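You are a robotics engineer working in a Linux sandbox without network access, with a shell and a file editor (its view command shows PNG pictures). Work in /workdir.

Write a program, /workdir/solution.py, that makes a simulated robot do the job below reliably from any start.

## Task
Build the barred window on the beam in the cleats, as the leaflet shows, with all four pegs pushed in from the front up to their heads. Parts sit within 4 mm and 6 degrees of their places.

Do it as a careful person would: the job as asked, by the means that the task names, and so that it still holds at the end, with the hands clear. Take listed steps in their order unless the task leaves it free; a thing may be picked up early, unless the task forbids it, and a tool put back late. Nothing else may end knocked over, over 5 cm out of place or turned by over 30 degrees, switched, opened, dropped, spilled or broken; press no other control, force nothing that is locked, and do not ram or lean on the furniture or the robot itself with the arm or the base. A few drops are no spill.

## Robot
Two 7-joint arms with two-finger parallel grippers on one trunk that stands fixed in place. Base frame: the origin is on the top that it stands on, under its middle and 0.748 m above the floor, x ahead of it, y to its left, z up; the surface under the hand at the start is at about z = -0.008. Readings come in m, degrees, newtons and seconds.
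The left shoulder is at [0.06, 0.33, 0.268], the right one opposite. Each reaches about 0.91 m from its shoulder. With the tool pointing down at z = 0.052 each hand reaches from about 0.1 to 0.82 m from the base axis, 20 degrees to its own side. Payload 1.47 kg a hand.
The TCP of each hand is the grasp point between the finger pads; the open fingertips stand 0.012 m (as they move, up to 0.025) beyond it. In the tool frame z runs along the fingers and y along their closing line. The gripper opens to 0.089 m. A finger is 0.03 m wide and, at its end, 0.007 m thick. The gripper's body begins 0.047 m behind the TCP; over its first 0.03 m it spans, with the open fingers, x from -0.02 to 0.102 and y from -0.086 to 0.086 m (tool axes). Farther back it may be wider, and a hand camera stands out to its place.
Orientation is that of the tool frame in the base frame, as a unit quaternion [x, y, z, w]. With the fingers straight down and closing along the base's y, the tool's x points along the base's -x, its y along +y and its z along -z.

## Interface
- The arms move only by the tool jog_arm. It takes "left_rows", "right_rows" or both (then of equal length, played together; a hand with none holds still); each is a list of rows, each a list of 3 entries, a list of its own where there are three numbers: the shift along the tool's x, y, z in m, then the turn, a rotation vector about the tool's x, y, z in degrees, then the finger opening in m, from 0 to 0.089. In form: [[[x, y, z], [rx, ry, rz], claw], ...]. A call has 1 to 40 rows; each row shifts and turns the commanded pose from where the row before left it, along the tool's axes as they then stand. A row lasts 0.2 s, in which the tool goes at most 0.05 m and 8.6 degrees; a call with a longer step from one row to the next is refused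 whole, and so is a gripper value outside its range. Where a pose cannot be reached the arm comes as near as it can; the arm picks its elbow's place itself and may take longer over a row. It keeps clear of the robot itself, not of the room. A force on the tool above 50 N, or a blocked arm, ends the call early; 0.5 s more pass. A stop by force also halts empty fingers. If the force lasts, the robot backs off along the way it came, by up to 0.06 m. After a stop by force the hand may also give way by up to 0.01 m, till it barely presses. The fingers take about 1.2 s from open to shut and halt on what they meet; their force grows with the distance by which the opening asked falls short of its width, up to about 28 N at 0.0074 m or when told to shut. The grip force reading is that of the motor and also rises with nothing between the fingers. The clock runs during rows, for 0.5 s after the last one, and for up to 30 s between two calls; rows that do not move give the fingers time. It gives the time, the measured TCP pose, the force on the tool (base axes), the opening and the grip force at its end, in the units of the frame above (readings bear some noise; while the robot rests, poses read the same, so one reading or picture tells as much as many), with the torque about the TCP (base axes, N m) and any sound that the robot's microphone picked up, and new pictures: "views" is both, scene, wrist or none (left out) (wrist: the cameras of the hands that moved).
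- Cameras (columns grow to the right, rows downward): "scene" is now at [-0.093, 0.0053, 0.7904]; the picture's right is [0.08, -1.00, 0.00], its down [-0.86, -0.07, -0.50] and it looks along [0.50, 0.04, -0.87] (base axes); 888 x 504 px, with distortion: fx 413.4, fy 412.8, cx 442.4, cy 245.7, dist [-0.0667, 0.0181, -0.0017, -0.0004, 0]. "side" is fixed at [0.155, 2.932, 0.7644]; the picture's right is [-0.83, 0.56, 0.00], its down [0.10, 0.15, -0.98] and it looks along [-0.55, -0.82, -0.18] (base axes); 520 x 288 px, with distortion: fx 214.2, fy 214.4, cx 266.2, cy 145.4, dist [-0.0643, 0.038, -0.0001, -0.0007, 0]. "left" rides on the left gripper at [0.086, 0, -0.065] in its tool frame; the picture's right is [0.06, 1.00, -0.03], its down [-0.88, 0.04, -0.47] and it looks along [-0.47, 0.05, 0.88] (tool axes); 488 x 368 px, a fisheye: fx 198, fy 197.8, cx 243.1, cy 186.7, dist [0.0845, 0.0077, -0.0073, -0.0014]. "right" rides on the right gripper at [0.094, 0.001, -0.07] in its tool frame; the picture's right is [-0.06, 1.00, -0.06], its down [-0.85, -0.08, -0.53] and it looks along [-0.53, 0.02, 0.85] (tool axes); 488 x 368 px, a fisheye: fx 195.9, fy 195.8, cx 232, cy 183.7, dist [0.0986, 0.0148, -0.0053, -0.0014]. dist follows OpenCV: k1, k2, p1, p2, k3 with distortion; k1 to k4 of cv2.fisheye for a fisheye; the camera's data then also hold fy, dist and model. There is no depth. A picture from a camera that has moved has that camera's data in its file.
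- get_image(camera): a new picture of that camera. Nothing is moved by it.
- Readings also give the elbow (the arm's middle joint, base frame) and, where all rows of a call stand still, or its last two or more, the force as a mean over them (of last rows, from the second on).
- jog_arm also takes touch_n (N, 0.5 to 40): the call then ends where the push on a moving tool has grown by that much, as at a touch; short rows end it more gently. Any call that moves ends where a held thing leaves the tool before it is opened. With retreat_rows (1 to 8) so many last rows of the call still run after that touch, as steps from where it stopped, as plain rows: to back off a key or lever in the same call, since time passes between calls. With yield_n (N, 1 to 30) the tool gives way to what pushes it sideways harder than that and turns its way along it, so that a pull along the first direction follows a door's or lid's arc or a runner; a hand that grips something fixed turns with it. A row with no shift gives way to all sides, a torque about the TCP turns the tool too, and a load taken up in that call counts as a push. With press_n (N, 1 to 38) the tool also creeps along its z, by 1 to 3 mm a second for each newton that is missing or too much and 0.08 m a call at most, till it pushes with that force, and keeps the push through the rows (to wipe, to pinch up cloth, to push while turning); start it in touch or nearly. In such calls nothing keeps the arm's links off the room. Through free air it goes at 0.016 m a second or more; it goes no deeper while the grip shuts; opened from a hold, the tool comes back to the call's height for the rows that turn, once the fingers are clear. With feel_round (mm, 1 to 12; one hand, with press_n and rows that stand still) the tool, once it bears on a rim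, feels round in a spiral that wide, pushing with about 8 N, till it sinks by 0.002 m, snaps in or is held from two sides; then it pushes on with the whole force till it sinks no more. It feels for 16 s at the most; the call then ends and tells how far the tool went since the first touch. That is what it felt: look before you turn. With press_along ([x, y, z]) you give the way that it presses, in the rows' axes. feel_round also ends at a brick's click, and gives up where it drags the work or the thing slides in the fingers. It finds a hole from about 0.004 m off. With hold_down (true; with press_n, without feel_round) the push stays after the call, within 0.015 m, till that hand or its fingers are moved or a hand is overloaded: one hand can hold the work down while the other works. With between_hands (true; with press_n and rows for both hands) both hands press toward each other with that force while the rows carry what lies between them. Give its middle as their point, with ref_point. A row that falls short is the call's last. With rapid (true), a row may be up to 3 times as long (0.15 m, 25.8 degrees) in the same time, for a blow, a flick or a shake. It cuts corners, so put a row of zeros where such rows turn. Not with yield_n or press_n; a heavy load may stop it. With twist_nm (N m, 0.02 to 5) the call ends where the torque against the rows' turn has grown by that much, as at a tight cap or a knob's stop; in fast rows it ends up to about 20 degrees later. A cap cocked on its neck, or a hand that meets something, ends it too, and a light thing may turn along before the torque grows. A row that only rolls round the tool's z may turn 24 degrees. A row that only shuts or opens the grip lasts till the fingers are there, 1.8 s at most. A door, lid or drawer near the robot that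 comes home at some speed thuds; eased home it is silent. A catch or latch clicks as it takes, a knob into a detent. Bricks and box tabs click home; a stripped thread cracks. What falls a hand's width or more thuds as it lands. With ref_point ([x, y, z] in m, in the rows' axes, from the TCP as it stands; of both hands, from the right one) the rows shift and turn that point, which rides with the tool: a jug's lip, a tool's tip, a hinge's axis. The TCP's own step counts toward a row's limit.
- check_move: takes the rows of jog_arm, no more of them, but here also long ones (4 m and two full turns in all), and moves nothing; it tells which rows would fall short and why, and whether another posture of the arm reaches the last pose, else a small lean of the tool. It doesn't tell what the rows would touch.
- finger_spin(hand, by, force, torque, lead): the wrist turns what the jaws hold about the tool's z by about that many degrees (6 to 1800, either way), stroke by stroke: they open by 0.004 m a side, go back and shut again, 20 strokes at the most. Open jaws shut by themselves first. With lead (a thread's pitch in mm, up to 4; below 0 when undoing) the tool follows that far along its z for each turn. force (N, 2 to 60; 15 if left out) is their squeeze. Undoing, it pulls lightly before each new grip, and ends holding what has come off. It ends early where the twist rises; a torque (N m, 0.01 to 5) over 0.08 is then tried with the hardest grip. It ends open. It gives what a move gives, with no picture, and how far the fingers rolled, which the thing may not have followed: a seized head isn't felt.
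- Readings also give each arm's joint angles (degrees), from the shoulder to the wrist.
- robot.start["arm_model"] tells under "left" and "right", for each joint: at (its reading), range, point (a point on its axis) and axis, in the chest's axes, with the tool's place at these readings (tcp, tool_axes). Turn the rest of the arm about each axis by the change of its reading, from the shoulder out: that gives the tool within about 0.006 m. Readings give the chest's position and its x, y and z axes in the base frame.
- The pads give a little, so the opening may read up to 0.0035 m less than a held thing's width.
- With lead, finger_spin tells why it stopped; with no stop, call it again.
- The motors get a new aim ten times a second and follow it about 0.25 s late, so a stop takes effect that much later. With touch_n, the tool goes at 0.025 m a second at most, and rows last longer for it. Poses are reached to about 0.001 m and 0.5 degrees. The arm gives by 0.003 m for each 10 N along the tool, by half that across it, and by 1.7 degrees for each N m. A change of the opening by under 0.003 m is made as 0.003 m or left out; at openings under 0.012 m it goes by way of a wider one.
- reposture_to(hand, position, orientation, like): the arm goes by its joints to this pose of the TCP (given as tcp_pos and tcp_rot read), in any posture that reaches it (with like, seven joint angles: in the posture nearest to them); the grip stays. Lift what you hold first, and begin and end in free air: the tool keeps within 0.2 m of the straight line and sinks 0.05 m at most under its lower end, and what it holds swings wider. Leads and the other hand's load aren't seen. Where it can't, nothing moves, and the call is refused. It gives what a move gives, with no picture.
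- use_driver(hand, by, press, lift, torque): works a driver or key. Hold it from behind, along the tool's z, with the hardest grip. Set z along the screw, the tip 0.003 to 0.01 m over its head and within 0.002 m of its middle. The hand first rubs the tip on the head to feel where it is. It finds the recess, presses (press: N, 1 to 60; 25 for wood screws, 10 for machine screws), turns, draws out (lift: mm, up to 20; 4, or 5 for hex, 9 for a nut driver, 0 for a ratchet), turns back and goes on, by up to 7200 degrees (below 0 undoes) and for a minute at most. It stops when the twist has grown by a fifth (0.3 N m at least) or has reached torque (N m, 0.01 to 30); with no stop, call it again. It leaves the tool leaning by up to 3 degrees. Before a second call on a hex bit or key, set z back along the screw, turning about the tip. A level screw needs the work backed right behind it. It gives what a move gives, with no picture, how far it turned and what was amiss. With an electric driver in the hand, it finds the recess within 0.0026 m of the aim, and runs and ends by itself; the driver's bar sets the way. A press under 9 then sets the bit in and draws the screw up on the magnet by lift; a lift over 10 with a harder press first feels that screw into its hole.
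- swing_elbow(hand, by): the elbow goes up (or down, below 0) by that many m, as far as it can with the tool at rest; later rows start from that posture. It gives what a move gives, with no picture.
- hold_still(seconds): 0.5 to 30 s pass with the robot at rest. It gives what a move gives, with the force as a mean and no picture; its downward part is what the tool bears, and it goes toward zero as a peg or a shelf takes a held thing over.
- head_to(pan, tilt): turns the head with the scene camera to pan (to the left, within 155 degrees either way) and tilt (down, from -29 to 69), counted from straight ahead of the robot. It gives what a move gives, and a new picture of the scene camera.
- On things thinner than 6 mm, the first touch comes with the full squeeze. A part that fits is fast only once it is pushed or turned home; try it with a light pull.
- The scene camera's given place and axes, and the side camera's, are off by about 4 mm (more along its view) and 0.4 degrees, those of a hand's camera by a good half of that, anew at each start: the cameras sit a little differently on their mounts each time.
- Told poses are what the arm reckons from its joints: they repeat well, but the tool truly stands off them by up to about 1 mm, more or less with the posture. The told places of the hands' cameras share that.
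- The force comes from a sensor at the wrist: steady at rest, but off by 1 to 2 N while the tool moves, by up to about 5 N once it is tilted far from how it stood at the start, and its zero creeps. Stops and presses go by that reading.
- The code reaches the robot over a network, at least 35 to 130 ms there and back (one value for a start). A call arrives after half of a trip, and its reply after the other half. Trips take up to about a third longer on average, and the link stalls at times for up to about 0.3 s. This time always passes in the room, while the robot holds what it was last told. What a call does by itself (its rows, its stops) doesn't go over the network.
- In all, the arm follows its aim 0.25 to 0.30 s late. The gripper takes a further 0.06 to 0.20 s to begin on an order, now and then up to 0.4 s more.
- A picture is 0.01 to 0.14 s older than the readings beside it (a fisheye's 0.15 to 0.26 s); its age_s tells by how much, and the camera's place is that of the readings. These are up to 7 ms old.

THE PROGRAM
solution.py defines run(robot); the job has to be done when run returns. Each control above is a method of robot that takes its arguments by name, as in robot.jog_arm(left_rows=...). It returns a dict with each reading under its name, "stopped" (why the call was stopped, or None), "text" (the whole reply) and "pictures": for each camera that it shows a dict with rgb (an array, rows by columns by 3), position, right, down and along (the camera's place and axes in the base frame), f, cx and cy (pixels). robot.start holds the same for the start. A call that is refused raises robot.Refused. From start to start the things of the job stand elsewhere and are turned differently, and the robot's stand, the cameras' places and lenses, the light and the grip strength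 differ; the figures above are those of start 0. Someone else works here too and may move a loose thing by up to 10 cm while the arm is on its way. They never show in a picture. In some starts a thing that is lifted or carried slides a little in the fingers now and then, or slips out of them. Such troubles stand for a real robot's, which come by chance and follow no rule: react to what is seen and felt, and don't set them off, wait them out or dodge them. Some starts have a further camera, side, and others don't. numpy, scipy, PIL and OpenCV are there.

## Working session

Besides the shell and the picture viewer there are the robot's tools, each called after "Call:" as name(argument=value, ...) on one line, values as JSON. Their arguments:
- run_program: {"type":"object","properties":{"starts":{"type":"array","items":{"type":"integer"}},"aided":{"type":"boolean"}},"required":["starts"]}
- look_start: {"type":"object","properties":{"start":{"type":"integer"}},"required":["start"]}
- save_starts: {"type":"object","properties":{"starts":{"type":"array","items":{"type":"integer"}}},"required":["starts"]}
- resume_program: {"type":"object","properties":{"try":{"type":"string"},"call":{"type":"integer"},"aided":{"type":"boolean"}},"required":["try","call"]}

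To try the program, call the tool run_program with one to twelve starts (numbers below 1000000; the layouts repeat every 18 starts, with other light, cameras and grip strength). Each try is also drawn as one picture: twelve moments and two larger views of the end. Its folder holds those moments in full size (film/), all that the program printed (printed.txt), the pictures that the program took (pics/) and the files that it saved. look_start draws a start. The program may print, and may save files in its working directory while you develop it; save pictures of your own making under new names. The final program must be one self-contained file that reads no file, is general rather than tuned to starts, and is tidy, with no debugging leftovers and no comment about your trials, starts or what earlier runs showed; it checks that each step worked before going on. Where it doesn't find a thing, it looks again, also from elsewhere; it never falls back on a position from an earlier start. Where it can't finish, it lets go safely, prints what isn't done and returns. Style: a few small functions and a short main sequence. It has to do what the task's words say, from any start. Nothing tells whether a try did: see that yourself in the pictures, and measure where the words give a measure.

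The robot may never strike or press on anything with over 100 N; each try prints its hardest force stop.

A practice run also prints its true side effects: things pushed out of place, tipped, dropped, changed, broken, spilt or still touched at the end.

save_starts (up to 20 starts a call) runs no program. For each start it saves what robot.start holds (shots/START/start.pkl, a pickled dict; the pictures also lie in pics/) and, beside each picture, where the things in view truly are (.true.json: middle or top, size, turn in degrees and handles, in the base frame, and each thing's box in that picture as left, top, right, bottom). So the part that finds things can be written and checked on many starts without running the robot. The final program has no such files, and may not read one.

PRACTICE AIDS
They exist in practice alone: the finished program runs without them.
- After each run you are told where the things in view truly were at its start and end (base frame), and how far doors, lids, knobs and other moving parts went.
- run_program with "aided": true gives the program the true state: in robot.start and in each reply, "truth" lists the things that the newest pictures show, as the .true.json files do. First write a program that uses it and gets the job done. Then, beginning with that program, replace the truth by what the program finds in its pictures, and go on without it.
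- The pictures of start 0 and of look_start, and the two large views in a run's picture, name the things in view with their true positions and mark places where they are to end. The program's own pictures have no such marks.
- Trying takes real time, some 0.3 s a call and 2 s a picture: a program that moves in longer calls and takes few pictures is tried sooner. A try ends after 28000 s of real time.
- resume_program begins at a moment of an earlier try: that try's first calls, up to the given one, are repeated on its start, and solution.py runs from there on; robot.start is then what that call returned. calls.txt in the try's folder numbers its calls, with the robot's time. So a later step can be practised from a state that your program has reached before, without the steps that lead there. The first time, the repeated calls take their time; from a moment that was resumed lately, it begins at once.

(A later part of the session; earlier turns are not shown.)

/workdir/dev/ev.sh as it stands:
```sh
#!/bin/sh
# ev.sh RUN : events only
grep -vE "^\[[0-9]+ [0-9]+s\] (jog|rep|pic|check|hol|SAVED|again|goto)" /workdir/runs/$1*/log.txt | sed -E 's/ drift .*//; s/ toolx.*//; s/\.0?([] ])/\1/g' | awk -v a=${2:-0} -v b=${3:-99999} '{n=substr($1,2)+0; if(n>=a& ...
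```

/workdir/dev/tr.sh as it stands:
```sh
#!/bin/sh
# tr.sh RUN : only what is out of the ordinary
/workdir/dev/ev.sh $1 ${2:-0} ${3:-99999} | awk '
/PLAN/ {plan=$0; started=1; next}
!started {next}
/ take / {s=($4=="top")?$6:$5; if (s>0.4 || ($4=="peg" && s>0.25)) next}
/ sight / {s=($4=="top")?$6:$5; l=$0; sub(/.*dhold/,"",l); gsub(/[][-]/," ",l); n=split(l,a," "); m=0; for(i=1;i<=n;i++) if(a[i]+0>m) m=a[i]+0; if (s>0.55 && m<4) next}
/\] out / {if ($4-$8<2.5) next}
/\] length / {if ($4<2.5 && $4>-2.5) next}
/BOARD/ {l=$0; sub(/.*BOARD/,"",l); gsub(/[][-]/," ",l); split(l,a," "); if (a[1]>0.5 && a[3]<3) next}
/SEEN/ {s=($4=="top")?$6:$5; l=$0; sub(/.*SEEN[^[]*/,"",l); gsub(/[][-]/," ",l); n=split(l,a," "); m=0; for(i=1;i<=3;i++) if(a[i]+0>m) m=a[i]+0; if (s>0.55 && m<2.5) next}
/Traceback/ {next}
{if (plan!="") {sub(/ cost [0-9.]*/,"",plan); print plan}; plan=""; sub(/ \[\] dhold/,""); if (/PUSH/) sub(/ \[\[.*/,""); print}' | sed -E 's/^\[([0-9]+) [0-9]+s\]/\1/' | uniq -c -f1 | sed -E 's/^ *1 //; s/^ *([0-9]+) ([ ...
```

Call:
run_program(starts=[91,79,54,74,57,59,60,64,65,84,67,80])

```text
start 91: the program ran to its end; ended at 2275 s after 1673 calls; force stops 1, the hardest at 56 N; side effects: none; picture: runs/033_start91/film.png
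truly, at the start (base frame, m): teak window post middle [0.471, -0.131, 0.022], turned -158.0 degrees; teak window post middle [0.347, -0.284, 0.013], turned -72.0 degrees; grey window bar middle [0.209, 0.535, 0.1], turned 138.0 degrees; grey window bar middle [0.271, 0.536, 0.1], turned 149.0 degrees; grey window bar middle [0.334, 0.537, 0.1], turned -171.0 degrees; grey window bar middle [0.21, 0.468, 0.1], turned 156.0 degrees; grey window bar middle [0.272, 0.469, 0.1], turned -47.0 degrees; grey window bar middle [0.335, 0.47, 0.1], turned 96.0 degrees; black bar collar middle [0.198, -0.049, 0.025], turned 160.0 degrees; black bar collar middle [0.082, -0.033, 0.017], turned 142.0 degrees; black tie strap middle [0.435, 0.317, 0.021], turned 87.0 degrees; black bar collar middle [0.179, -0.242, 0.025], turned 72.0 degrees; black bar collar middle [0.265, -0.187, 0.025], turned 132.0 degrees; black tie strap middle [0.441, 0.024, 0.021], turned -90.0 degrees; teak top beam middle [0.375, 0.17, 0.023], turned 86.0 degrees; bamboo peg middle [0.202, 0.255, 0.012], turned -102.0 degrees
truly, at the end (base frame, m): teak window post middle [0.279, 0.007, 0.115], turned -89.0 degrees; teak window post middle [0.275, 0.325, 0.115], turned 90.0 degrees; grey window bar middle [0.276, 0.228, 0.114], turned 134.0 degrees; grey window bar middle [0.277, 0.186, 0.114], turned 46.0 degrees; grey window bar middle [0.276, 0.269, 0.114], turned 90.0 degrees; grey window bar middle [0.278, 0.145, 0.114], turned 163.0 degrees; grey window bar middle [0.279, 0.063, 0.114], turned -93.0 degrees; grey window bar middle [0.278, 0.104, 0.114], turned 79.0 degrees; black bar collar middle [0.276, 0.269, 0.064], turned 77.0 degrees; black bar collar middle [0.279, 0.063, 0.112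], turned -91.0 degrees; black tie strap middle [0.277, 0.166, 0.136], turned 91.0 degrees; black bar collar middle [0.275, 0.269, 0.112], turned 68.0 degrees; black bar collar middle [0.279, 0.063, 0.064], turned 122.0 degrees; black tie strap middle [0.277, 0.166, 0.088], turned -89.0 degrees; teak top beam middle [0.277, 0.166, 0.206], turned 91.0 degrees; bamboo peg middle [0.249, 0.324, 0.027], turned -89.0 degrees
globals().get("LIMIT", 700): raise RuntimeError("no progress")
                                                                             ^^^^^^^^^^^^^^^^^^^^^^^^^^^^^^^^^
RuntimeError: no progress

built 15 calls 1646 robot 2275s real 2867s cpu 443s

start 79: the program ran to its end; ended at 1973 s after 1304 calls; force stops 0; side effects: none; picture: runs/033_start79/film.png
truly, at the start (base frame, m): teak window post middle [0.391, -0.614, 0.022], turned 84.0 degrees; teak window post middle [0.131, -0.591, 0.02], turned 52.0 degrees; grey window bar middle [0.277, 0.222, 0.104], turned -73.0 degrees; grey window bar middle [0.339, 0.215, 0.104], turned -30.0 degrees; grey window bar middle [0.402, 0.209, 0.104], turned 23.0 degrees; grey window bar middle [0.27, 0.154, 0.104], turned 104.0 degrees; grey window bar middle [0.332, 0.148, 0.104], turned 176.0 degrees; grey window bar middle [0.395, 0.141, 0.104], turned -151.0 degrees; black bar collar middle [0.216, -0.357, 0.028], turned -83.0 degrees; black bar collar middle [0.227, -0.32, 0.028], turned -89.0 degrees; black tie strap middle [0.472, -0.023, 0.023], turned -85.0 degrees; black bar collar middle [0.173, -0.543, 0.028], turned -35.0 degrees; black bar collar middle [0.222, -0.548, 0.028], turned 19.0 degrees; black tie strap middle [0.441, -0.323, 0.023], turned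 -95.0 degrees; teak top beam middle [0.396, -0.17, 0.026], turned 87.0 degrees; bamboo peg middle [0.238, -0.071, 0.015], turned -160.0 degrees
truly, at the end (base frame, m): teak window post middle [0.319, 0.002, 0.118], turned 84.0 degrees; teak window post middle [0.286, -0.316, 0.118], turned 84.0 degrees; grey window bar middle [0.309, -0.095, 0.117], turned -55.0 degrees; grey window bar middle [0.305, -0.136, 0.117], turned 41.0 degrees; grey window bar middle [0.314, -0.053, 0.117], turned -21.0 degrees; grey window bar middle [0.296, -0.219, 0.117], turned 101.0 degrees; grey window bar middle [0.293, -0.261, 0.117], turned -141.0 degrees; grey window bar middle [0.3, -0.178, 0.117], turned -147.0 degrees; black bar collar middle [0.315, -0.054, 0.115], turned -59.0 degrees; black bar collar middle [0.293, -0.261, 0.115], turned -126.0 degrees; black tie strap middle [0.304, -0.157, 0.091], turned -96.0 degrees; black bar collar middle [0.293, -0.261, 0.067], turned -1.0 degrees; black bar collar middle [0.314, -0.053, 0.067], turned -14.0 degrees; black tie strap middle [0.304, -0.158, 0.14], turned -96.0 degrees; teak top beam middle [0.303, -0.157, 0.21], turned 84.0 degrees; bamboo peg middle [0.277, -0.315, 0.03], turned -96.0 degrees
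built 19 calls 1301 robot 1973s real 3407s cpu 419s

start 54: the program ran to its end; ended at 1826 s after 1229 calls; force stops 0; side effects: none; picture: runs/033_start54/film.png
truly, at the start (base frame, m): teak window post middle [0.41, -0.361, 0.014], turned 97.0 degrees; teak window post middle [0.457, -0.246, 0.098], turned -16.0 degrees; grey window bar middle [0.192, 0.405, 0.094], turned 6.0 degrees; grey window bar middle [0.251, 0.413, 0.094], turned -21.0 degrees; grey window bar middle [0.311, 0.421, 0.094], turned -139.0 degrees; grey window bar middle [0.2, 0.341, 0.094], turned 45.0 degrees; grey window bar middle [0.26, 0.349, 0.094], turned 179.0 degrees; grey window bar middle [0.32, 0.357, 0.094], turned 177.0 degrees; black bar collar middle [0.186, -0.09, 0.013], turned 59.0 degrees; black bar collar middle [0.226, -0.157, 0.021], turned -131.0 degrees; black tie strap middle [0.432, 0.22, 0.017], turned 113.0 degrees; black bar collar middle [0.245, -0.309, 0.021], turned -7.0 degrees; black bar collar middle [0.29, -0.33, 0.021], turned -52.0 degrees; black tie strap middle [0.467, -0.064, 0.017], turned -74.0 degrees; teak top beam middle [0.381, 0.06, 0.019], turned 99.0 degrees; bamboo peg middle [0.214, 0.146, 0.008], turned -140.0 degrees
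truly, at the end (base frame, m): teak window post middle [0.32, -0.093, 0.108], turned 97.0 degrees; teak window post middle [0.28, 0.211, 0.108], turned 98.0 degrees; grey window bar middle [0.287, 0.158, 0.107], turned 37.0 degrees; grey window bar middle [0.297, 0.079, 0.107], turned -97.0 degrees; grey window bar middle [0.292, 0.118, 0.107], turned -156.0 degrees; grey window bar middle [0.303, 0.039, 0.107], turned 157.0 degrees; grey window bar middle [0.313, -0.04, 0.107], turned 134.0 degrees; grey window bar middle [0.308, -0.001, 0.107], turned 173.0 degrees; black bar collar middle [0.287, 0.158, 0.058], turned 119.0 degrees; black bar collar middle [0.314, -0.04, 0.058], turned -127.0 degrees; black tie strap middle [0.301, 0.06, 0.128], turned 98.0 degrees; black bar collar middle [0.287, 0.159, 0.105], turned -58.0 degrees; black bar collar middle [0.314, -0.039, 0.105], turned -86.0 degrees; black tie strap middle [0.301, 0.059, 0.082], turned -82.0 degrees; teak top beam middle [0.3, 0.059, 0.196], turned 98.0 degrees; bamboo peg middle [0.312, -0.094, 0.192], turned -82.0 degrees
built 19 calls 1227 robot 1826s real 2844s cpu 214s

start 74: the program ran to its end; ended at 1949 s after 1290 calls; force stops 0; side effects: none; picture: runs/033_start74/film.png
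truly, at the start (base frame, m): teak window post middle [0.631, -0.383, 0.017], turned -165.0 degrees; teak window post middle [0.368, -0.624, 0.015], turned 102.0 degrees; grey window bar middle [0.213, 0.168, 0.094], turned 120.0 degrees; grey window bar middle [0.271, 0.183, 0.094], turned -12.0 degrees; grey window bar middle [0.329, 0.198, 0.094], turned -158.0 degrees; grey window bar middle [0.229, 0.105, 0.094], turned -68.0 degrees; grey window bar middle [0.287, 0.12, 0.094], turned -99.0 degrees; grey window bar middle [0.346, 0.135, 0.094], turned 156.0 degrees; black bar collar middle [0.236, -0.386, 0.014], turned -61.0 degrees; black bar collar middle [0.369, -0.395, 0.022], turned -76.0 degrees; black tie strap middle [0.476, 0.012, 0.018], turned -84.0 degrees; black bar collar middle [0.409, -0.548, 0.022], turned -127.0 degrees; black bar collar middle [0.459, -0.512, 0.022], turned 158.0 degrees; black tie strap middle [0.541, -0.26, 0.018], turned 105.0 degrees; teak top beam middle [0.442, -0.131, 0.02], turned 103.0 degrees; bamboo peg middle [0.272, -0.091, 0.009], turned -88.0 degrees
truly, at the end (base frame, m): teak window post middle [0.325, -0.014, 0.108], turned 105.0 degrees; teak window post middle [0.401, -0.309, 0.108], turned 104.0 degrees; grey window bar middle [0.338, -0.065, 0.107], turned 137.0 degrees; grey window bar middle [0.358, -0.142, 0.107], turned 41.0 degrees; grey window bar middle [0.348, -0.104, 0.107], turned -158.0 degrees; grey window bar middle [0.378, -0.219, 0.107], turned -48.0 degrees; grey window bar middle [0.388, -0.258, 0.107], turned -47.0 degrees; grey window bar middle [0.368, -0.181, 0.107], turned 141.0 degrees; black bar collar middle [0.339, -0.065, 0.059], turned -65.0 degrees; black bar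 collar middle [0.388, -0.257, 0.059], turned -28.0 degrees; black tie strap middle [0.363, -0.161, 0.082], turned -75.0 degrees; black bar collar middle [0.389, -0.258, 0.105], turned -22.0 degrees; black bar collar middle [0.339, -0.065, 0.105], turned -112.0 degrees; black tie strap middle [0.363, -0.161, 0.129], turned 105.0 degrees; teak top beam middle [0.363, -0.162, 0.196], turned 105.0 degrees; bamboo peg middle [0.316, -0.016, 0.024], turned -76.0 degrees
built 19 calls 1287 robot 1949s real 3074s cpu 216s

start 57: the program ran to its end; ended at 1831 s after 1235 calls; force stops 0; side effects: none; picture: runs/033_start57/film.png
truly, at the start (base frame, m): teak window post middle [0.499, -0.454, 0.017], turned 106.0 degrees; teak window post middle [0.487, -0.278, 0.059], turned -80.0 degrees; grey window bar middle [0.189, 0.416, 0.104], turned -82.0 degrees; grey window bar middle [0.25, 0.429, 0.104], turned 103.0 degrees; grey window bar middle [0.311, 0.441, 0.104], turned 136.0 degrees; grey window bar middle [0.202, 0.351, 0.104], turned -72.0 degrees; grey window bar middle [0.263, 0.363, 0.104], turned -174.0 degrees; grey window bar middle [0.324, 0.375, 0.104], turned 15.0 degrees; black bar collar middle [0.292, -0.083, 0.03], turned 152.0 degrees; black bar collar middle [0.198, -0.088, 0.021], turned -15.0 degrees; black tie strap middle [0.451, 0.247, 0.025], turned -80.0 degrees; black bar collar middle [0.297, -0.282, 0.03], turned 165.0 degrees; black bar collar middle [0.319, -0.341, 0.03], turned -179.0 degrees; black tie strap middle [0.505, -0.048, 0.025], turned -79.0 degrees; teak top beam middle [0.411, 0.089, 0.028], turned 100.0 degrees; bamboo peg middle [0.22, 0.135, 0.015], turned -172.0 degrees
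truly, at the end (base frame, m): teak window post middle [0.355, -0.089, 0.119], turned 101.0 degrees; teak window post middle [0.293, 0.221, 0.119], turned -79.0 degrees; grey window bar middle [0.303, 0.168, 0.118], turned -173.0 degrees; grey window bar middle [0.32, 0.087, 0.118], turned 26.0 degrees; grey window bar middle [0.311, 0.127, 0.118], turned 118.0 degrees; grey window bar middle [0.336, 0.006, 0.118], turned 51.0 degrees; grey window bar middle [0.344, -0.034, 0.118], turned 152.0 degrees; grey window bar middle [0.328, 0.046, 0.118], turned 12.0 degrees; black bar collar middle [0.345, -0.034, 0.116], turned 140.0 degrees; black bar collar middle [0.304, 0.168, 0.068], turned 67.0 degrees; black tie strap middle [0.325, 0.067, 0.14], turned -79.0 degrees; black bar collar middle [0.344, -0.034, 0.068], turned -176.0 degrees; black bar collar middle [0.304, 0.168, 0.116], turned -176.0 degrees; black tie strap middle [0.324, 0.067, 0.092], turned -79.0 degrees; teak top beam middle [0.324, 0.066, 0.21], turned 101.0 degrees; bamboo peg middle [0.347, -0.09, 0.206], turned -79.0 degrees
built 19 calls 1235 robot 1831s real 3011s cpu 224s

start 59: the program ran to its end; ended at 2023 s after 1306 calls; force stops 0; side effects: none; picture: runs/033_start59/film.png
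truly, at the start (base frame, m): teak window post middle [0.621, -0.362, 0.02], turned -165.0 degrees; teak window post middle [0.615, -0.597, 0.02], turned 125.0 degrees; grey window bar middle [0.201, 0.18, 0.1], turned -86.0 degrees; grey window bar middle [0.261, 0.195, 0.1], turned 142.0 degrees; grey window bar middle [0.321, 0.211, 0.1], turned -160.0 degrees; grey window bar middle [0.217, 0.115, 0.1], turned 6.0 degrees; grey window bar middle [0.277, 0.131, 0.1], turned 177.0 degrees; grey window bar middle [0.337, 0.146, 0.1], turned 178.0 degrees; black bar collar middle [0.243, -0.316, 0.005], turned -75.0 degrees; black bar collar middle [0.413, -0.472, 0.026], turned -81.0 degrees; black tie strap middle [0.468, 0.028, 0.021], turned 110.0 degrees; black bar collar middle [0.359, -0.564, 0.026], turned -9.0 degrees; black bar collar middle [0.174, -0.553, 0.017], turned -104.0 degrees; black tie strap middle [0.544, -0.258, 0.021], turned 96.0 degrees; teak top beam middle [0.439, -0.138, 0.024], turned 105.0 degrees; bamboo peg middle [0.256, -0.109, 0.012], turned -128.0 degrees
truly, at the end (base frame, m): teak window post middle [0.315, -0.008, 0.114], turned 105.0 degrees; teak window post middle [0.394, -0.313, 0.114], turned 105.0 degrees; grey window bar middle [0.329, -0.061, 0.113], turned -33.0 degrees; grey window bar middle [0.349, -0.14, 0.113], turned -168.0 degrees; grey window bar middle [0.339, -0.101, 0.113], turned -160.0 degrees; grey window bar middle [0.36, -0.18, 0.113], turned 7.0 degrees; grey window bar middle [0.381, -0.26, 0.113], turned -153.0 degrees; grey window bar middle [0.37, -0.22, 0.113], turned 164.0 degrees; black bar collar middle [0.381, -0.259, 0.111], turned -170.0 degrees; black bar collar middle [0.33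, -0.061, 0.064], turned -64.0 degrees; black tie strap middle [0.355, -0.16, 0.088], turned 105.0 degrees; black bar collar middle [0.381, -0.26, 0.064], turned 10.0 degrees; black bar collar middle [0.33, -0.061, 0.111], turned -56.0 degrees; black tie strap middle [0.356, -0.16, 0.135], turned 104.0 degrees; teak top beam middle [0.355, -0.161, 0.205], turned 105.0 degrees; bamboo peg middle [0.307, -0.01, 0.201], turned -76.0 degrees
built 19 calls 1302 robot 2023s real 3171s cpu 438s

start 60: the program ran to its end; ended at 1836 s after 1171 calls; force stops 0; side effects: none; picture: runs/033_start60/film.png
truly, at the start (base frame, m): teak window post middle [0.168, -0.124, 0.102], turned 113.0 degrees; teak window post middle [0.24, -0.256, 0.017], turned -105.0 degrees; grey window bar middle [0.474, 0.46, 0.097], turned 109.0 degrees; grey window bar middle [0.527, 0.425, 0.097], turned 98.0 degrees; grey window bar middle [0.58, 0.39, 0.097], turned 114.0 degrees; grey window bar middle [0.437, 0.403, 0.097], turned -46.0 degrees; grey window bar middle [0.49, 0.368, 0.097], turned -70.0 degrees; grey window bar middle [0.543, 0.333, 0.097], turned -26.0 degrees; black bar collar middle [0.148, 0.048, 0.021], turned 160.0 degrees; black bar collar middle [0.102, -0.039, 0.021], turned 98.0 degrees; black tie strap middle [0.54, 0.146, 0.016], turned -108.0 degrees; black bar collar middle [0.066, -0.136, 0.021], turned -89.0 degrees; black bar collar middle [0.022, -0.164, 0.021], turned 34.0 degrees; black tie strap middle [0.377, -0.103, 0.016], turned 58.0 degrees; teak top beam middle [0.398, 0.062, 0.019], turned 57.0 degrees; bamboo peg middle [0.312, 0.224, 0.007], turned -121.0 degrees
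truly, at the end (base frame, m): teak window post middle [0.411, 0.244, 0.111], turned -123.0 degrees; teak window post middle [0.235, -0.024, 0.111], turned -123.0 degrees; grey window bar middle [0.38, 0.198, 0.11], turned 52.0 degrees; grey window bar middle [0.335, 0.128, 0.11], turned 21.0 degrees; grey window bar middle [0.357, 0.163, 0.11], turned 51.0 degrees; grey window bar middle [0.289, 0.058, 0.11], turned -48.0 degrees; grey window bar middle [0.266, 0.022, 0.11], turned -108.0 degrees; grey window bar middle [0.312, 0.093, 0.11], turned -23.0 degrees; black bar collar middle [0.381, 0.198, 0.06], turned 135.0 degrees; black bar collar middle [0.266, 0.022, 0.06], turned -164.0 degrees; black tie strap middle [0.323, 0.109, 0.133], turned -123.0 degrees; black bar collar middle [0.38, 0.197, 0.109], turned -68.0 degrees; black bar collar middle [0.266, 0.022, 0.109], turned 77.0 degrees; black tie strap middle [0.324, 0.109, 0.084], turned 57.0 degrees; teak top beam middle [0.323, 0.11, 0.204], turned 57.0 degrees; bamboo peg middle [0.228, -0.02, 0.2], turned -124.0 degrees
built 19 calls 1170 robot 1836s real 2936s cpu 259s

start 64: the program ran to its end; ended at 1824 s after 1248 calls; force stops 0; side effects: none; picture: runs/033_start64/film.png
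truly, at the start (base frame, m): teak window post middle [0.334, -0.297, 0.106], turned -27.0 degrees; teak window post middle [0.367, -0.528, 0.016], turned -100.0 degrees; grey window bar middle [0.322, 0.337, 0.101], turned 115.0 degrees; grey window bar middle [0.385, 0.326, 0.101], turned -8.0 degrees; grey window bar middle [0.448, 0.315, 0.101], turned -143.0 degrees; grey window bar middle [0.309, 0.269, 0.101], turned 147.0 degrees; grey window bar middle [0.373, 0.258, 0.101], turned -24.0 degrees; grey window bar middle [0.436, 0.247, 0.101], turned -162.0 degrees; black bar collar middle [0.133, -0.18, 0.015], turned -158.0 degrees; black bar collar middle [0.233, -0.208, 0.024], turned -115.0 degrees; black tie strap middle [0.503, 0.071, 0.019], turned 88.0 degrees; black bar collar middle [0.15, -0.451, 0.024], turned -39.0 degrees; black bar collar middle [0.179, -0.429, 0.024], turned 104.0 degrees; black tie strap middle [0.454, -0.231, 0.019], turned -116.0 degrees; teak top beam middle [0.407, -0.063, 0.022], turned 81.0 degrees; bamboo peg middle [0.256, 0.042, 0.01], turned -53.0 degrees
truly, at the end (base frame, m): teak window post middle [0.349, 0.111, 0.116], turned 80.0 degrees; teak window post middle [0.293, -0.21, 0.116], turned -100.0 degrees; grey window bar middle [0.332, 0.013, 0.115], turned 97.0 degrees; grey window bar middle [0.324, -0.029, 0.115], turned -59.0 degrees; grey window bar middle [0.339, 0.055, 0.115], turned 174.0 degrees; grey window bar middle [0.31, -0.112, 0.115], turned 151.0 degrees; grey window bar middle [0.303, -0.154, 0.115], turned -60.0 degrees; grey window bar middle [0.317, -0.071, 0.115], turned -167.0 degrees; black bar collar middle [0.34, 0.055, 0.063], turned -102.0 degrees; black bar collar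 middle [0.303, -0.154, 0.063], turned -110.0 degrees; black tie strap middle [0.322, -0.049, 0.088], turned 80.0 degrees; black bar collar middle [0.34, 0.055, 0.113], turned 75.0 degrees; black bar collar middle [0.303, -0.155, 0.113], turned 151.0 degrees; black tie strap middle [0.322, -0.05, 0.137], turned -100.0 degrees; teak top beam middle [0.321, -0.05, 0.21], turned 80.0 degrees; bamboo peg middle [0.283, -0.209, 0.026], turned -100.0 degrees
built 19 calls 1247 robot 1824s real 3113s cpu 289s

start 65: the program ran to its end; ended at 2048 s after 1380 calls; force stops 0; side effects: none; picture: runs/033_start65/film.png
truly, at the start (base frame, m): teak window post middle [0.499, -0.549, 0.112], turned 105.0 degrees; teak window post middle [0.557, -0.794, 0.024], turned -150.0 degrees; grey window bar middle [0.215, 0.102, 0.107], turned -148.0 degrees; grey window bar middle [0.278, 0.115, 0.107], turned -23.0 degrees; grey window bar middle [0.342, 0.128, 0.107], turned 158.0 degrees; grey window bar middle [0.229, 0.034, 0.107], turned 146.0 degrees; grey window bar middle [0.293, 0.047, 0.107], turned -28.0 degrees; grey window bar middle [0.356, 0.06, 0.107], turned 152.0 degrees; black bar collar middle [0.34, -0.457, 0.03], turned -20.0 degrees; black bar collar middle [0.199, -0.476, 0.021], turned 52.0 degrees; black tie strap middle [0.487, -0.078, 0.025], turned 105.0 degrees; black bar collar middle [0.364, -0.676, 0.03], turned 157.0 degrees; black bar collar middle [0.398, -0.664, 0.03], turned -138.0 degrees; black tie strap middle [0.554, -0.378, 0.025], turned -86.0 degrees; teak top beam middle [0.446, -0.232, 0.028], turned 99.0 degrees; bamboo peg middle [0.273, -0.193, 0.016], turned -29.0 degrees
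truly, at the end (base frame, m): teak window post middle [0.327, -0.099, 0.122], turned 102.0 degrees; teak window post middle [0.394, -0.42, 0.122], turned -78.0 degrees; grey window bar middle [0.347, -0.197, 0.121], turned 107.0 degrees; grey window bar middle [0.356, -0.239, 0.121], turned -97.0 degrees; grey window bar middle [0.339, -0.155, 0.121], turned 98.0 degrees; grey window bar middle [0.374, -0.322, 0.121], turned 147.0 degrees; grey window bar middle [0.383, -0.364, 0.121], turned -74.0 degrees; grey window bar middle [0.365, -0.28, 0.121], turned 150.0 degrees; black bar collar middle [0.383, -0.364, 0.119], turned 36.0 degrees; black bar collar middle [0.339, -0.155, 0.069], turned 11.0 degrees; black tie strap middle [0.361, -0.259, 0.094], turned 102.0 degrees; black bar collar middle [0.339, -0.155, 0.119], turned 167.0 degrees; black bar collar middle [0.383, -0.363, 0.069], turned -70.0 degrees; black tie strap middle [0.361, -0.259, 0.144], turned -78.0 degrees; teak top beam middle [0.361, -0.26, 0.216], turned 102.0 degrees; bamboo peg middle [0.318, -0.101, 0.031], turned -78.0 degrees
built 19 calls 1379 robot 2048s real 3430s cpu 300s

start 84: the program ran to its end; ended at 1715 s after 1185 calls; force stops 1, the hardest at 58 N; side effects: none; picture: runs/033_start84/film.png
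truly, at the start (base frame, m): teak window post middle [0.423, -0.196, 0.102], turned -6.0 degrees; teak window post middle [0.561, -0.289, 0.017], turned 109.0 degrees; grey window bar middle [0.185, 0.395, 0.097], turned 31.0 degrees; grey window bar middle [0.247, 0.409, 0.097], turned 9.0 degrees; grey window bar middle [0.309, 0.422, 0.097], turned -34.0 degrees; grey window bar middle [0.2, 0.329, 0.097], turned 77.0 degrees; grey window bar middle [0.262, 0.342, 0.097], turned 57.0 degrees; grey window bar middle [0.323, 0.355, 0.097], turned -174.0 degrees; black bar collar middle [0.294, -0.26, 0.021], turned -47.0 degrees; black bar collar middle [0.26, -0.103, 0.021], turned 91.0 degrees; black tie strap middle [0.451, 0.22, 0.016], turned 108.0 degrees; black bar collar middle [0.159, -0.373, 0.012], turned 17.0 degrees; black bar collar middle [0.406, -0.361, 0.021], turned 139.0 degrees; black tie strap middle [0.515, -0.066, 0.016], turned -75.0 degrees; teak top beam middle [0.424, 0.051, 0.019], turned 100.0 degrees; bamboo peg middle [0.222, 0.117, 0.007], turned -83.0 degrees
truly, at the end (base frame, m): teak window post middle [0.294, 0.199, 0.112], turned 102.0 degrees; teak window post middle [0.362, -0.115, 0.112], turned 102.0 degrees; grey window bar middle [0.306, 0.145, 0.111], turned -43.0 degrees; grey window bar middle [0.323, 0.062, 0.111], turned -63.0 degrees; grey window bar middle [0.315, 0.103, 0.111], turned -50.0 degrees; grey window bar middle [0.332, 0.021, 0.111], turned 139.0 degrees; grey window bar middle [0.35, -0.06, 0.111], turned 13.0 degrees; grey window bar middle [0.341, -0.02, 0.111], turned -178.0 degrees; black bar collar middle [0.35, -0.06, 0.06], turned -89.0 degrees; black bar collar middle [0.307, 0.145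, 0.06], turned 152.0 degrees; black tie strap middle [0.329, 0.042, 0.133], turned 102.0 degrees; black bar collar middle [0.351, -0.06, 0.109], turned 77.0 degrees; black bar collar middle [0.307, 0.145, 0.109], turned 153.0 degrees; black tie strap middle [0.328, 0.042, 0.084], turned -78.0 degrees; teak top beam middle [0.328, 0.042, 0.204], turned 102.0 degrees; bamboo peg middle [0.285, 0.197, 0.023], turned -78.0 degrees
built 19 calls 1183 robot 1715s real 2718s cpu 201s

start 67: the program ran to its end; ended at 1717 s after 1205 calls; force stops 0; side effects: none; picture: runs/033_start67/film.png
truly, at the start (base frame, m): teak window post middle [0.378, -0.187, 0.1], turned 20.0 degrees; teak window post middle [0.419, -0.308, 0.1], turned -53.0 degrees; grey window bar middle [0.316, 0.427, 0.095], turned -161.0 degrees; grey window bar middle [0.377, 0.421, 0.095], turned -30.0 degrees; grey window bar middle [0.438, 0.414, 0.095], turned 152.0 degrees; grey window bar middle [0.309, 0.361, 0.095], turned -140.0 degrees; grey window bar middle [0.37, 0.355, 0.095], turned 148.0 degrees; grey window bar middle [0.431, 0.349, 0.095], turned 51.0 degrees; black bar collar middle [0.112, -0.12, 0.013], turned -4.0 degrees; black bar collar middle [0.214, -0.106, 0.021], turned -131.0 degrees; black tie strap middle [0.508, 0.184, 0.016], turned 86.0 degrees; black bar collar middle [0.229, -0.331, 0.021], turned -146.0 degrees; black bar collar middle [0.287, -0.275, 0.021], turned 80.0 degrees; black tie strap middle [0.481, -0.101, 0.016], turned -98.0 degrees; teak top beam middle [0.417, 0.061, 0.019], turned 87.0 degrees; bamboo peg middle [0.278, 0.156, 0.008], turned -93.0 degrees
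truly, at the end (base frame, m): teak window post middle [0.357, 0.213, 0.109], turned 84.0 degrees; teak window post middle [0.324, -0.097, 0.109], turned -96.0 degrees; grey window bar middle [0.347, 0.119, 0.108], turned -172.0 degrees; grey window bar middle [0.343, 0.078, 0.108], turned -110.0 degrees; grey window bar middle [0.351, 0.159, 0.108], turned 78.0 degrees; grey window bar middle [0.338, 0.038, 0.108], turned -141.0 degrees; grey window bar middle [0.331, -0.043, 0.108], turned 100.0 degrees; grey window bar middle [0.334, -0.002, 0.108], turned 46.0 degrees; black bar collar middle [0.331, -0.044, 0.059], turned 36.0 degrees; black bar collar middle [0.352, 0.159, 0.059], turned -71.0 degrees; black tie strap middle [0.341, 0.057, 0.13], turned 84.0 degrees; black bar collar middle [0.331, -0.043, 0.106], turned -160.0 degrees; black bar collar middle [0.352, 0.159, 0.106], turned 65.0 degrees; black tie strap middle [0.342, 0.058, 0.083], turned -96.0 degrees; teak top beam middle [0.341, 0.058, 0.199], turned 84.0 degrees; bamboo peg middle [0.348, 0.214, 0.023], turned -96.0 degrees
built 19 calls 1205 robot 1716s real 2684s cpu 212s

start 80: the program ran to its end; ended at 2914 s after 1912 calls; force stops 0; side effects: none; picture: runs/033_start80/film.png
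truly, at the start (base frame, m): teak window post middle [0.373, -0.156, 0.062], turned 99.0 degrees; teak window post middle [0.354, -0.213, 0.111], turned 18.0 degrees; grey window bar middle [0.279, 0.592, 0.107], turned 37.0 degrees; grey window bar middle [0.343, 0.591, 0.107], turned -171.0 degrees; grey window bar middle [0.407, 0.589, 0.107], turned 10.0 degrees; grey window bar middle [0.277, 0.523, 0.107], turned 69.0 degrees; grey window bar middle [0.341, 0.522, 0.107], turned -157.0 degrees; grey window bar middle [0.405, 0.52, 0.107], turned 67.0 degrees; black bar collar middle [0.065, 0.099, 0.021], turned 64.0 degrees; black bar collar middle [0.227, -0.001, 0.03], turned 89.0 degrees; black tie strap middle [0.503, 0.357, 0.025], turned -82.0 degrees; black bar collar middle [0.244, -0.127, 0.03], turned -129.0 degrees; black bar collar middle [0.21, -0.197, 0.03], turned -80.0 degrees; black tie strap middle [0.495, 0.056, 0.025], turned 95.0 degrees; teak top beam middle [0.431, 0.216, 0.028], turned 88.0 degrees; bamboo peg middle [0.254, 0.307, 0.016], turned -72.0 degrees
truly, at the end (base frame, m): teak window post middle [0.332, 0.049, 0.121], turned 89.0 degrees; teak window post middle [0.34, 0.373, 0.121], turned 89.0 degrees; grey window bar middle [0.338, 0.317, 0.12], turned -53.0 degrees; grey window bar middle [0.336, 0.232, 0.12], turned 101.0 degrees; grey window bar middle [0.337, 0.275, 0.12], turned -7.0 degrees; grey window bar middle [0.335, 0.19, 0.12], turned 71.0 degrees; grey window bar middle [0.333, 0.105, 0.12], turned 164.0 degrees; grey window bar middle [0.334, 0.148, 0.12], turned 69.0 degrees; black bar collar middle [0.339, 0.317, 0.118], turned -53.0 degrees; black bar collar middle [0.339, 0.317, 0.069], turned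 157.0 degrees; black tie strap middle [0.336, 0.211, 0.143], turned -91.0 degrees; black bar collar middle [0.334, 0.106, 0.069], turned -93.0 degrees; black bar collar middle [0.334, 0.105, 0.118], turned -10.0 degrees; black tie strap middle [0.336, 0.211, 0.094], turned 89.0 degrees; teak top beam middle [0.336, 0.211, 0.215], turned 89.0 degrees; bamboo peg middle [0.323, 0.049, 0.211], turned -92.0 degrees
built 19 calls 1912 robot 2914s real 4187s cpu 681s
```

```bash
cd /workdir && ls runs | tail -15 && wc -l src/*.py && dev/tr.sh 033_start91 | grep -v locate | tail -60
```

```text
030_start73
031_start73
032_start73
033_start54
033_start57
033_start59
033_start60
033_start64
033_start65
033_start67
033_start74
033_start79
033_start80
033_start84
033_start91
  150 src/a_geom.py
   95 src/b_kin.py
  160 src/c_shapes.py
  253 src/d_vision.py
  149 src/e_arm.py
  251 src/f_site.py
  162 src/g_survey.py
  157 src/h_plan.py
  266 src/i_work.py
  209 src/k_main.py
 1852 total
1090 PUSH left 7.5
1107 NOWAY left [-129 54 79 158 151 -34 77] [.03 .013]
1107 PUSH left 7.7
1136 NOWAY left [-12 -12 -46 175 38 54 -172] [.03 .022]
1136 PUSH left 8.2
1159 NOWAY left [-55 -9 -1 175 46 60 -89] [.03 .023]
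1159 PUSH left 9.1
1173 NOWAY left [43 -94 -92 166 115 -61 -151] [.03 .02]
1173 TROUBLE the peg can't be reached
1189 SEEN peg .69 [.2 -17.2 -.8] [.7 .5 .7]
1189 PUSH left 8.6
1202 NOWAY left [-128 48 73 158 160 -32 153] [.03 .014]
1202 PUSH left 9.5
1231 NOWAY left [-12 -12 -46 175 38 54 -172] [.03 .022]
1231 PUSH left 10.2
1251 NOWAY left [-55 -9 -1 175 46 60 -89] [.03 .023]
1251 PUSH left 11.1
1269 NOWAY left [43 -94 -92 166 115 -61 -151] [.03 .02]
1269 TROUBLE the peg can't be reached
1281 SEEN peg .69 [.4 -17.2 -.4] [.2 .5 .6]
1281 PUSH left 9.5
1294 NOWAY left [-129 54 79 158 151 -34 77] [.03 .013]
1294 PUSH left 11.5
1319 NOWAY left [-12 -12 -46 175 38 54 -172] [.03 .022]
1319 PUSH left 12.2
1340 NOWAY left [-55 -9 -1 175 46 60 -89] [.03 .023]
1340 PUSH left 13.1
1354 NOWAY left [43 -94 -92 166 115 -61 -151] [.03 .02]
1354 TROUBLE the peg can't be reached
1370 SEEN peg .62 [-.1 -17 -.8] [.8 1.9 -.1]
1370 PUSH left 10.5
1380 NOWAY left [-128 48 73 158 160 -32 153] [.027 .014]
1380 PUSH left 11.5
1396 NOWAY left [-129 54 79 158 151 -34 77] [.03 .013]
1396 PUSH left 13.5
1422 NOWAY left [-12 -12 -46 175 38 54 -172] [.03 .022]
1422 PUSH left 14.3
1446 NOWAY left [-55 -9 -1 175 46 60 -89] [.03 .023]
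1446 TROUBLE the peg can't be reached
1464 SEEN peg .57 [.2 -17.2 -.4] [.7 .7 1.1]
1464 PUSH left 12.5
1474 NOWAY left [-128 48 73 158 160 -32 153] [.03 .014]
1474 PUSH left 13.4
1484 NOWAY left [-129 54 79 158 151 -34 77] [.03 .013]
1484 PUSH left 15.1
1500 NOWAY left [43 -94 -92 166 115 -61 -151] [.03 .02]
1500 PUSH left 15.5
1527 NOWAY left [-12 -12 -46 175 38 54 -172] [.03 .022]
1527 TROUBLE the peg can't be reached
1554 NOWAY right [85 14 -3 123 -70 32 -72] [.019 .016]
1560 SEEN peg .67 [.3 -17.2 -.8] [.8 1.5 .6]
1560 PUSH left 14.6
1566 NOWAY left [-128 48 73 158 160 -32 153] [.03 .014]
1566 PUSH left 16.2
1583 NOWAY left [-47 -9 -10 175 44 59 -88] [.03 .023]
1583 PUSH left 17.2
1597 NOWAY left [43 -94 -92 166 115 -61 -151] [.03 .02]
1597 PUSH left 17.5
1626 NOWAY left [-12 -12 -46 175 38 54 -172] [.03 .022]
1626 TROUBLE the peg can't be reached
```

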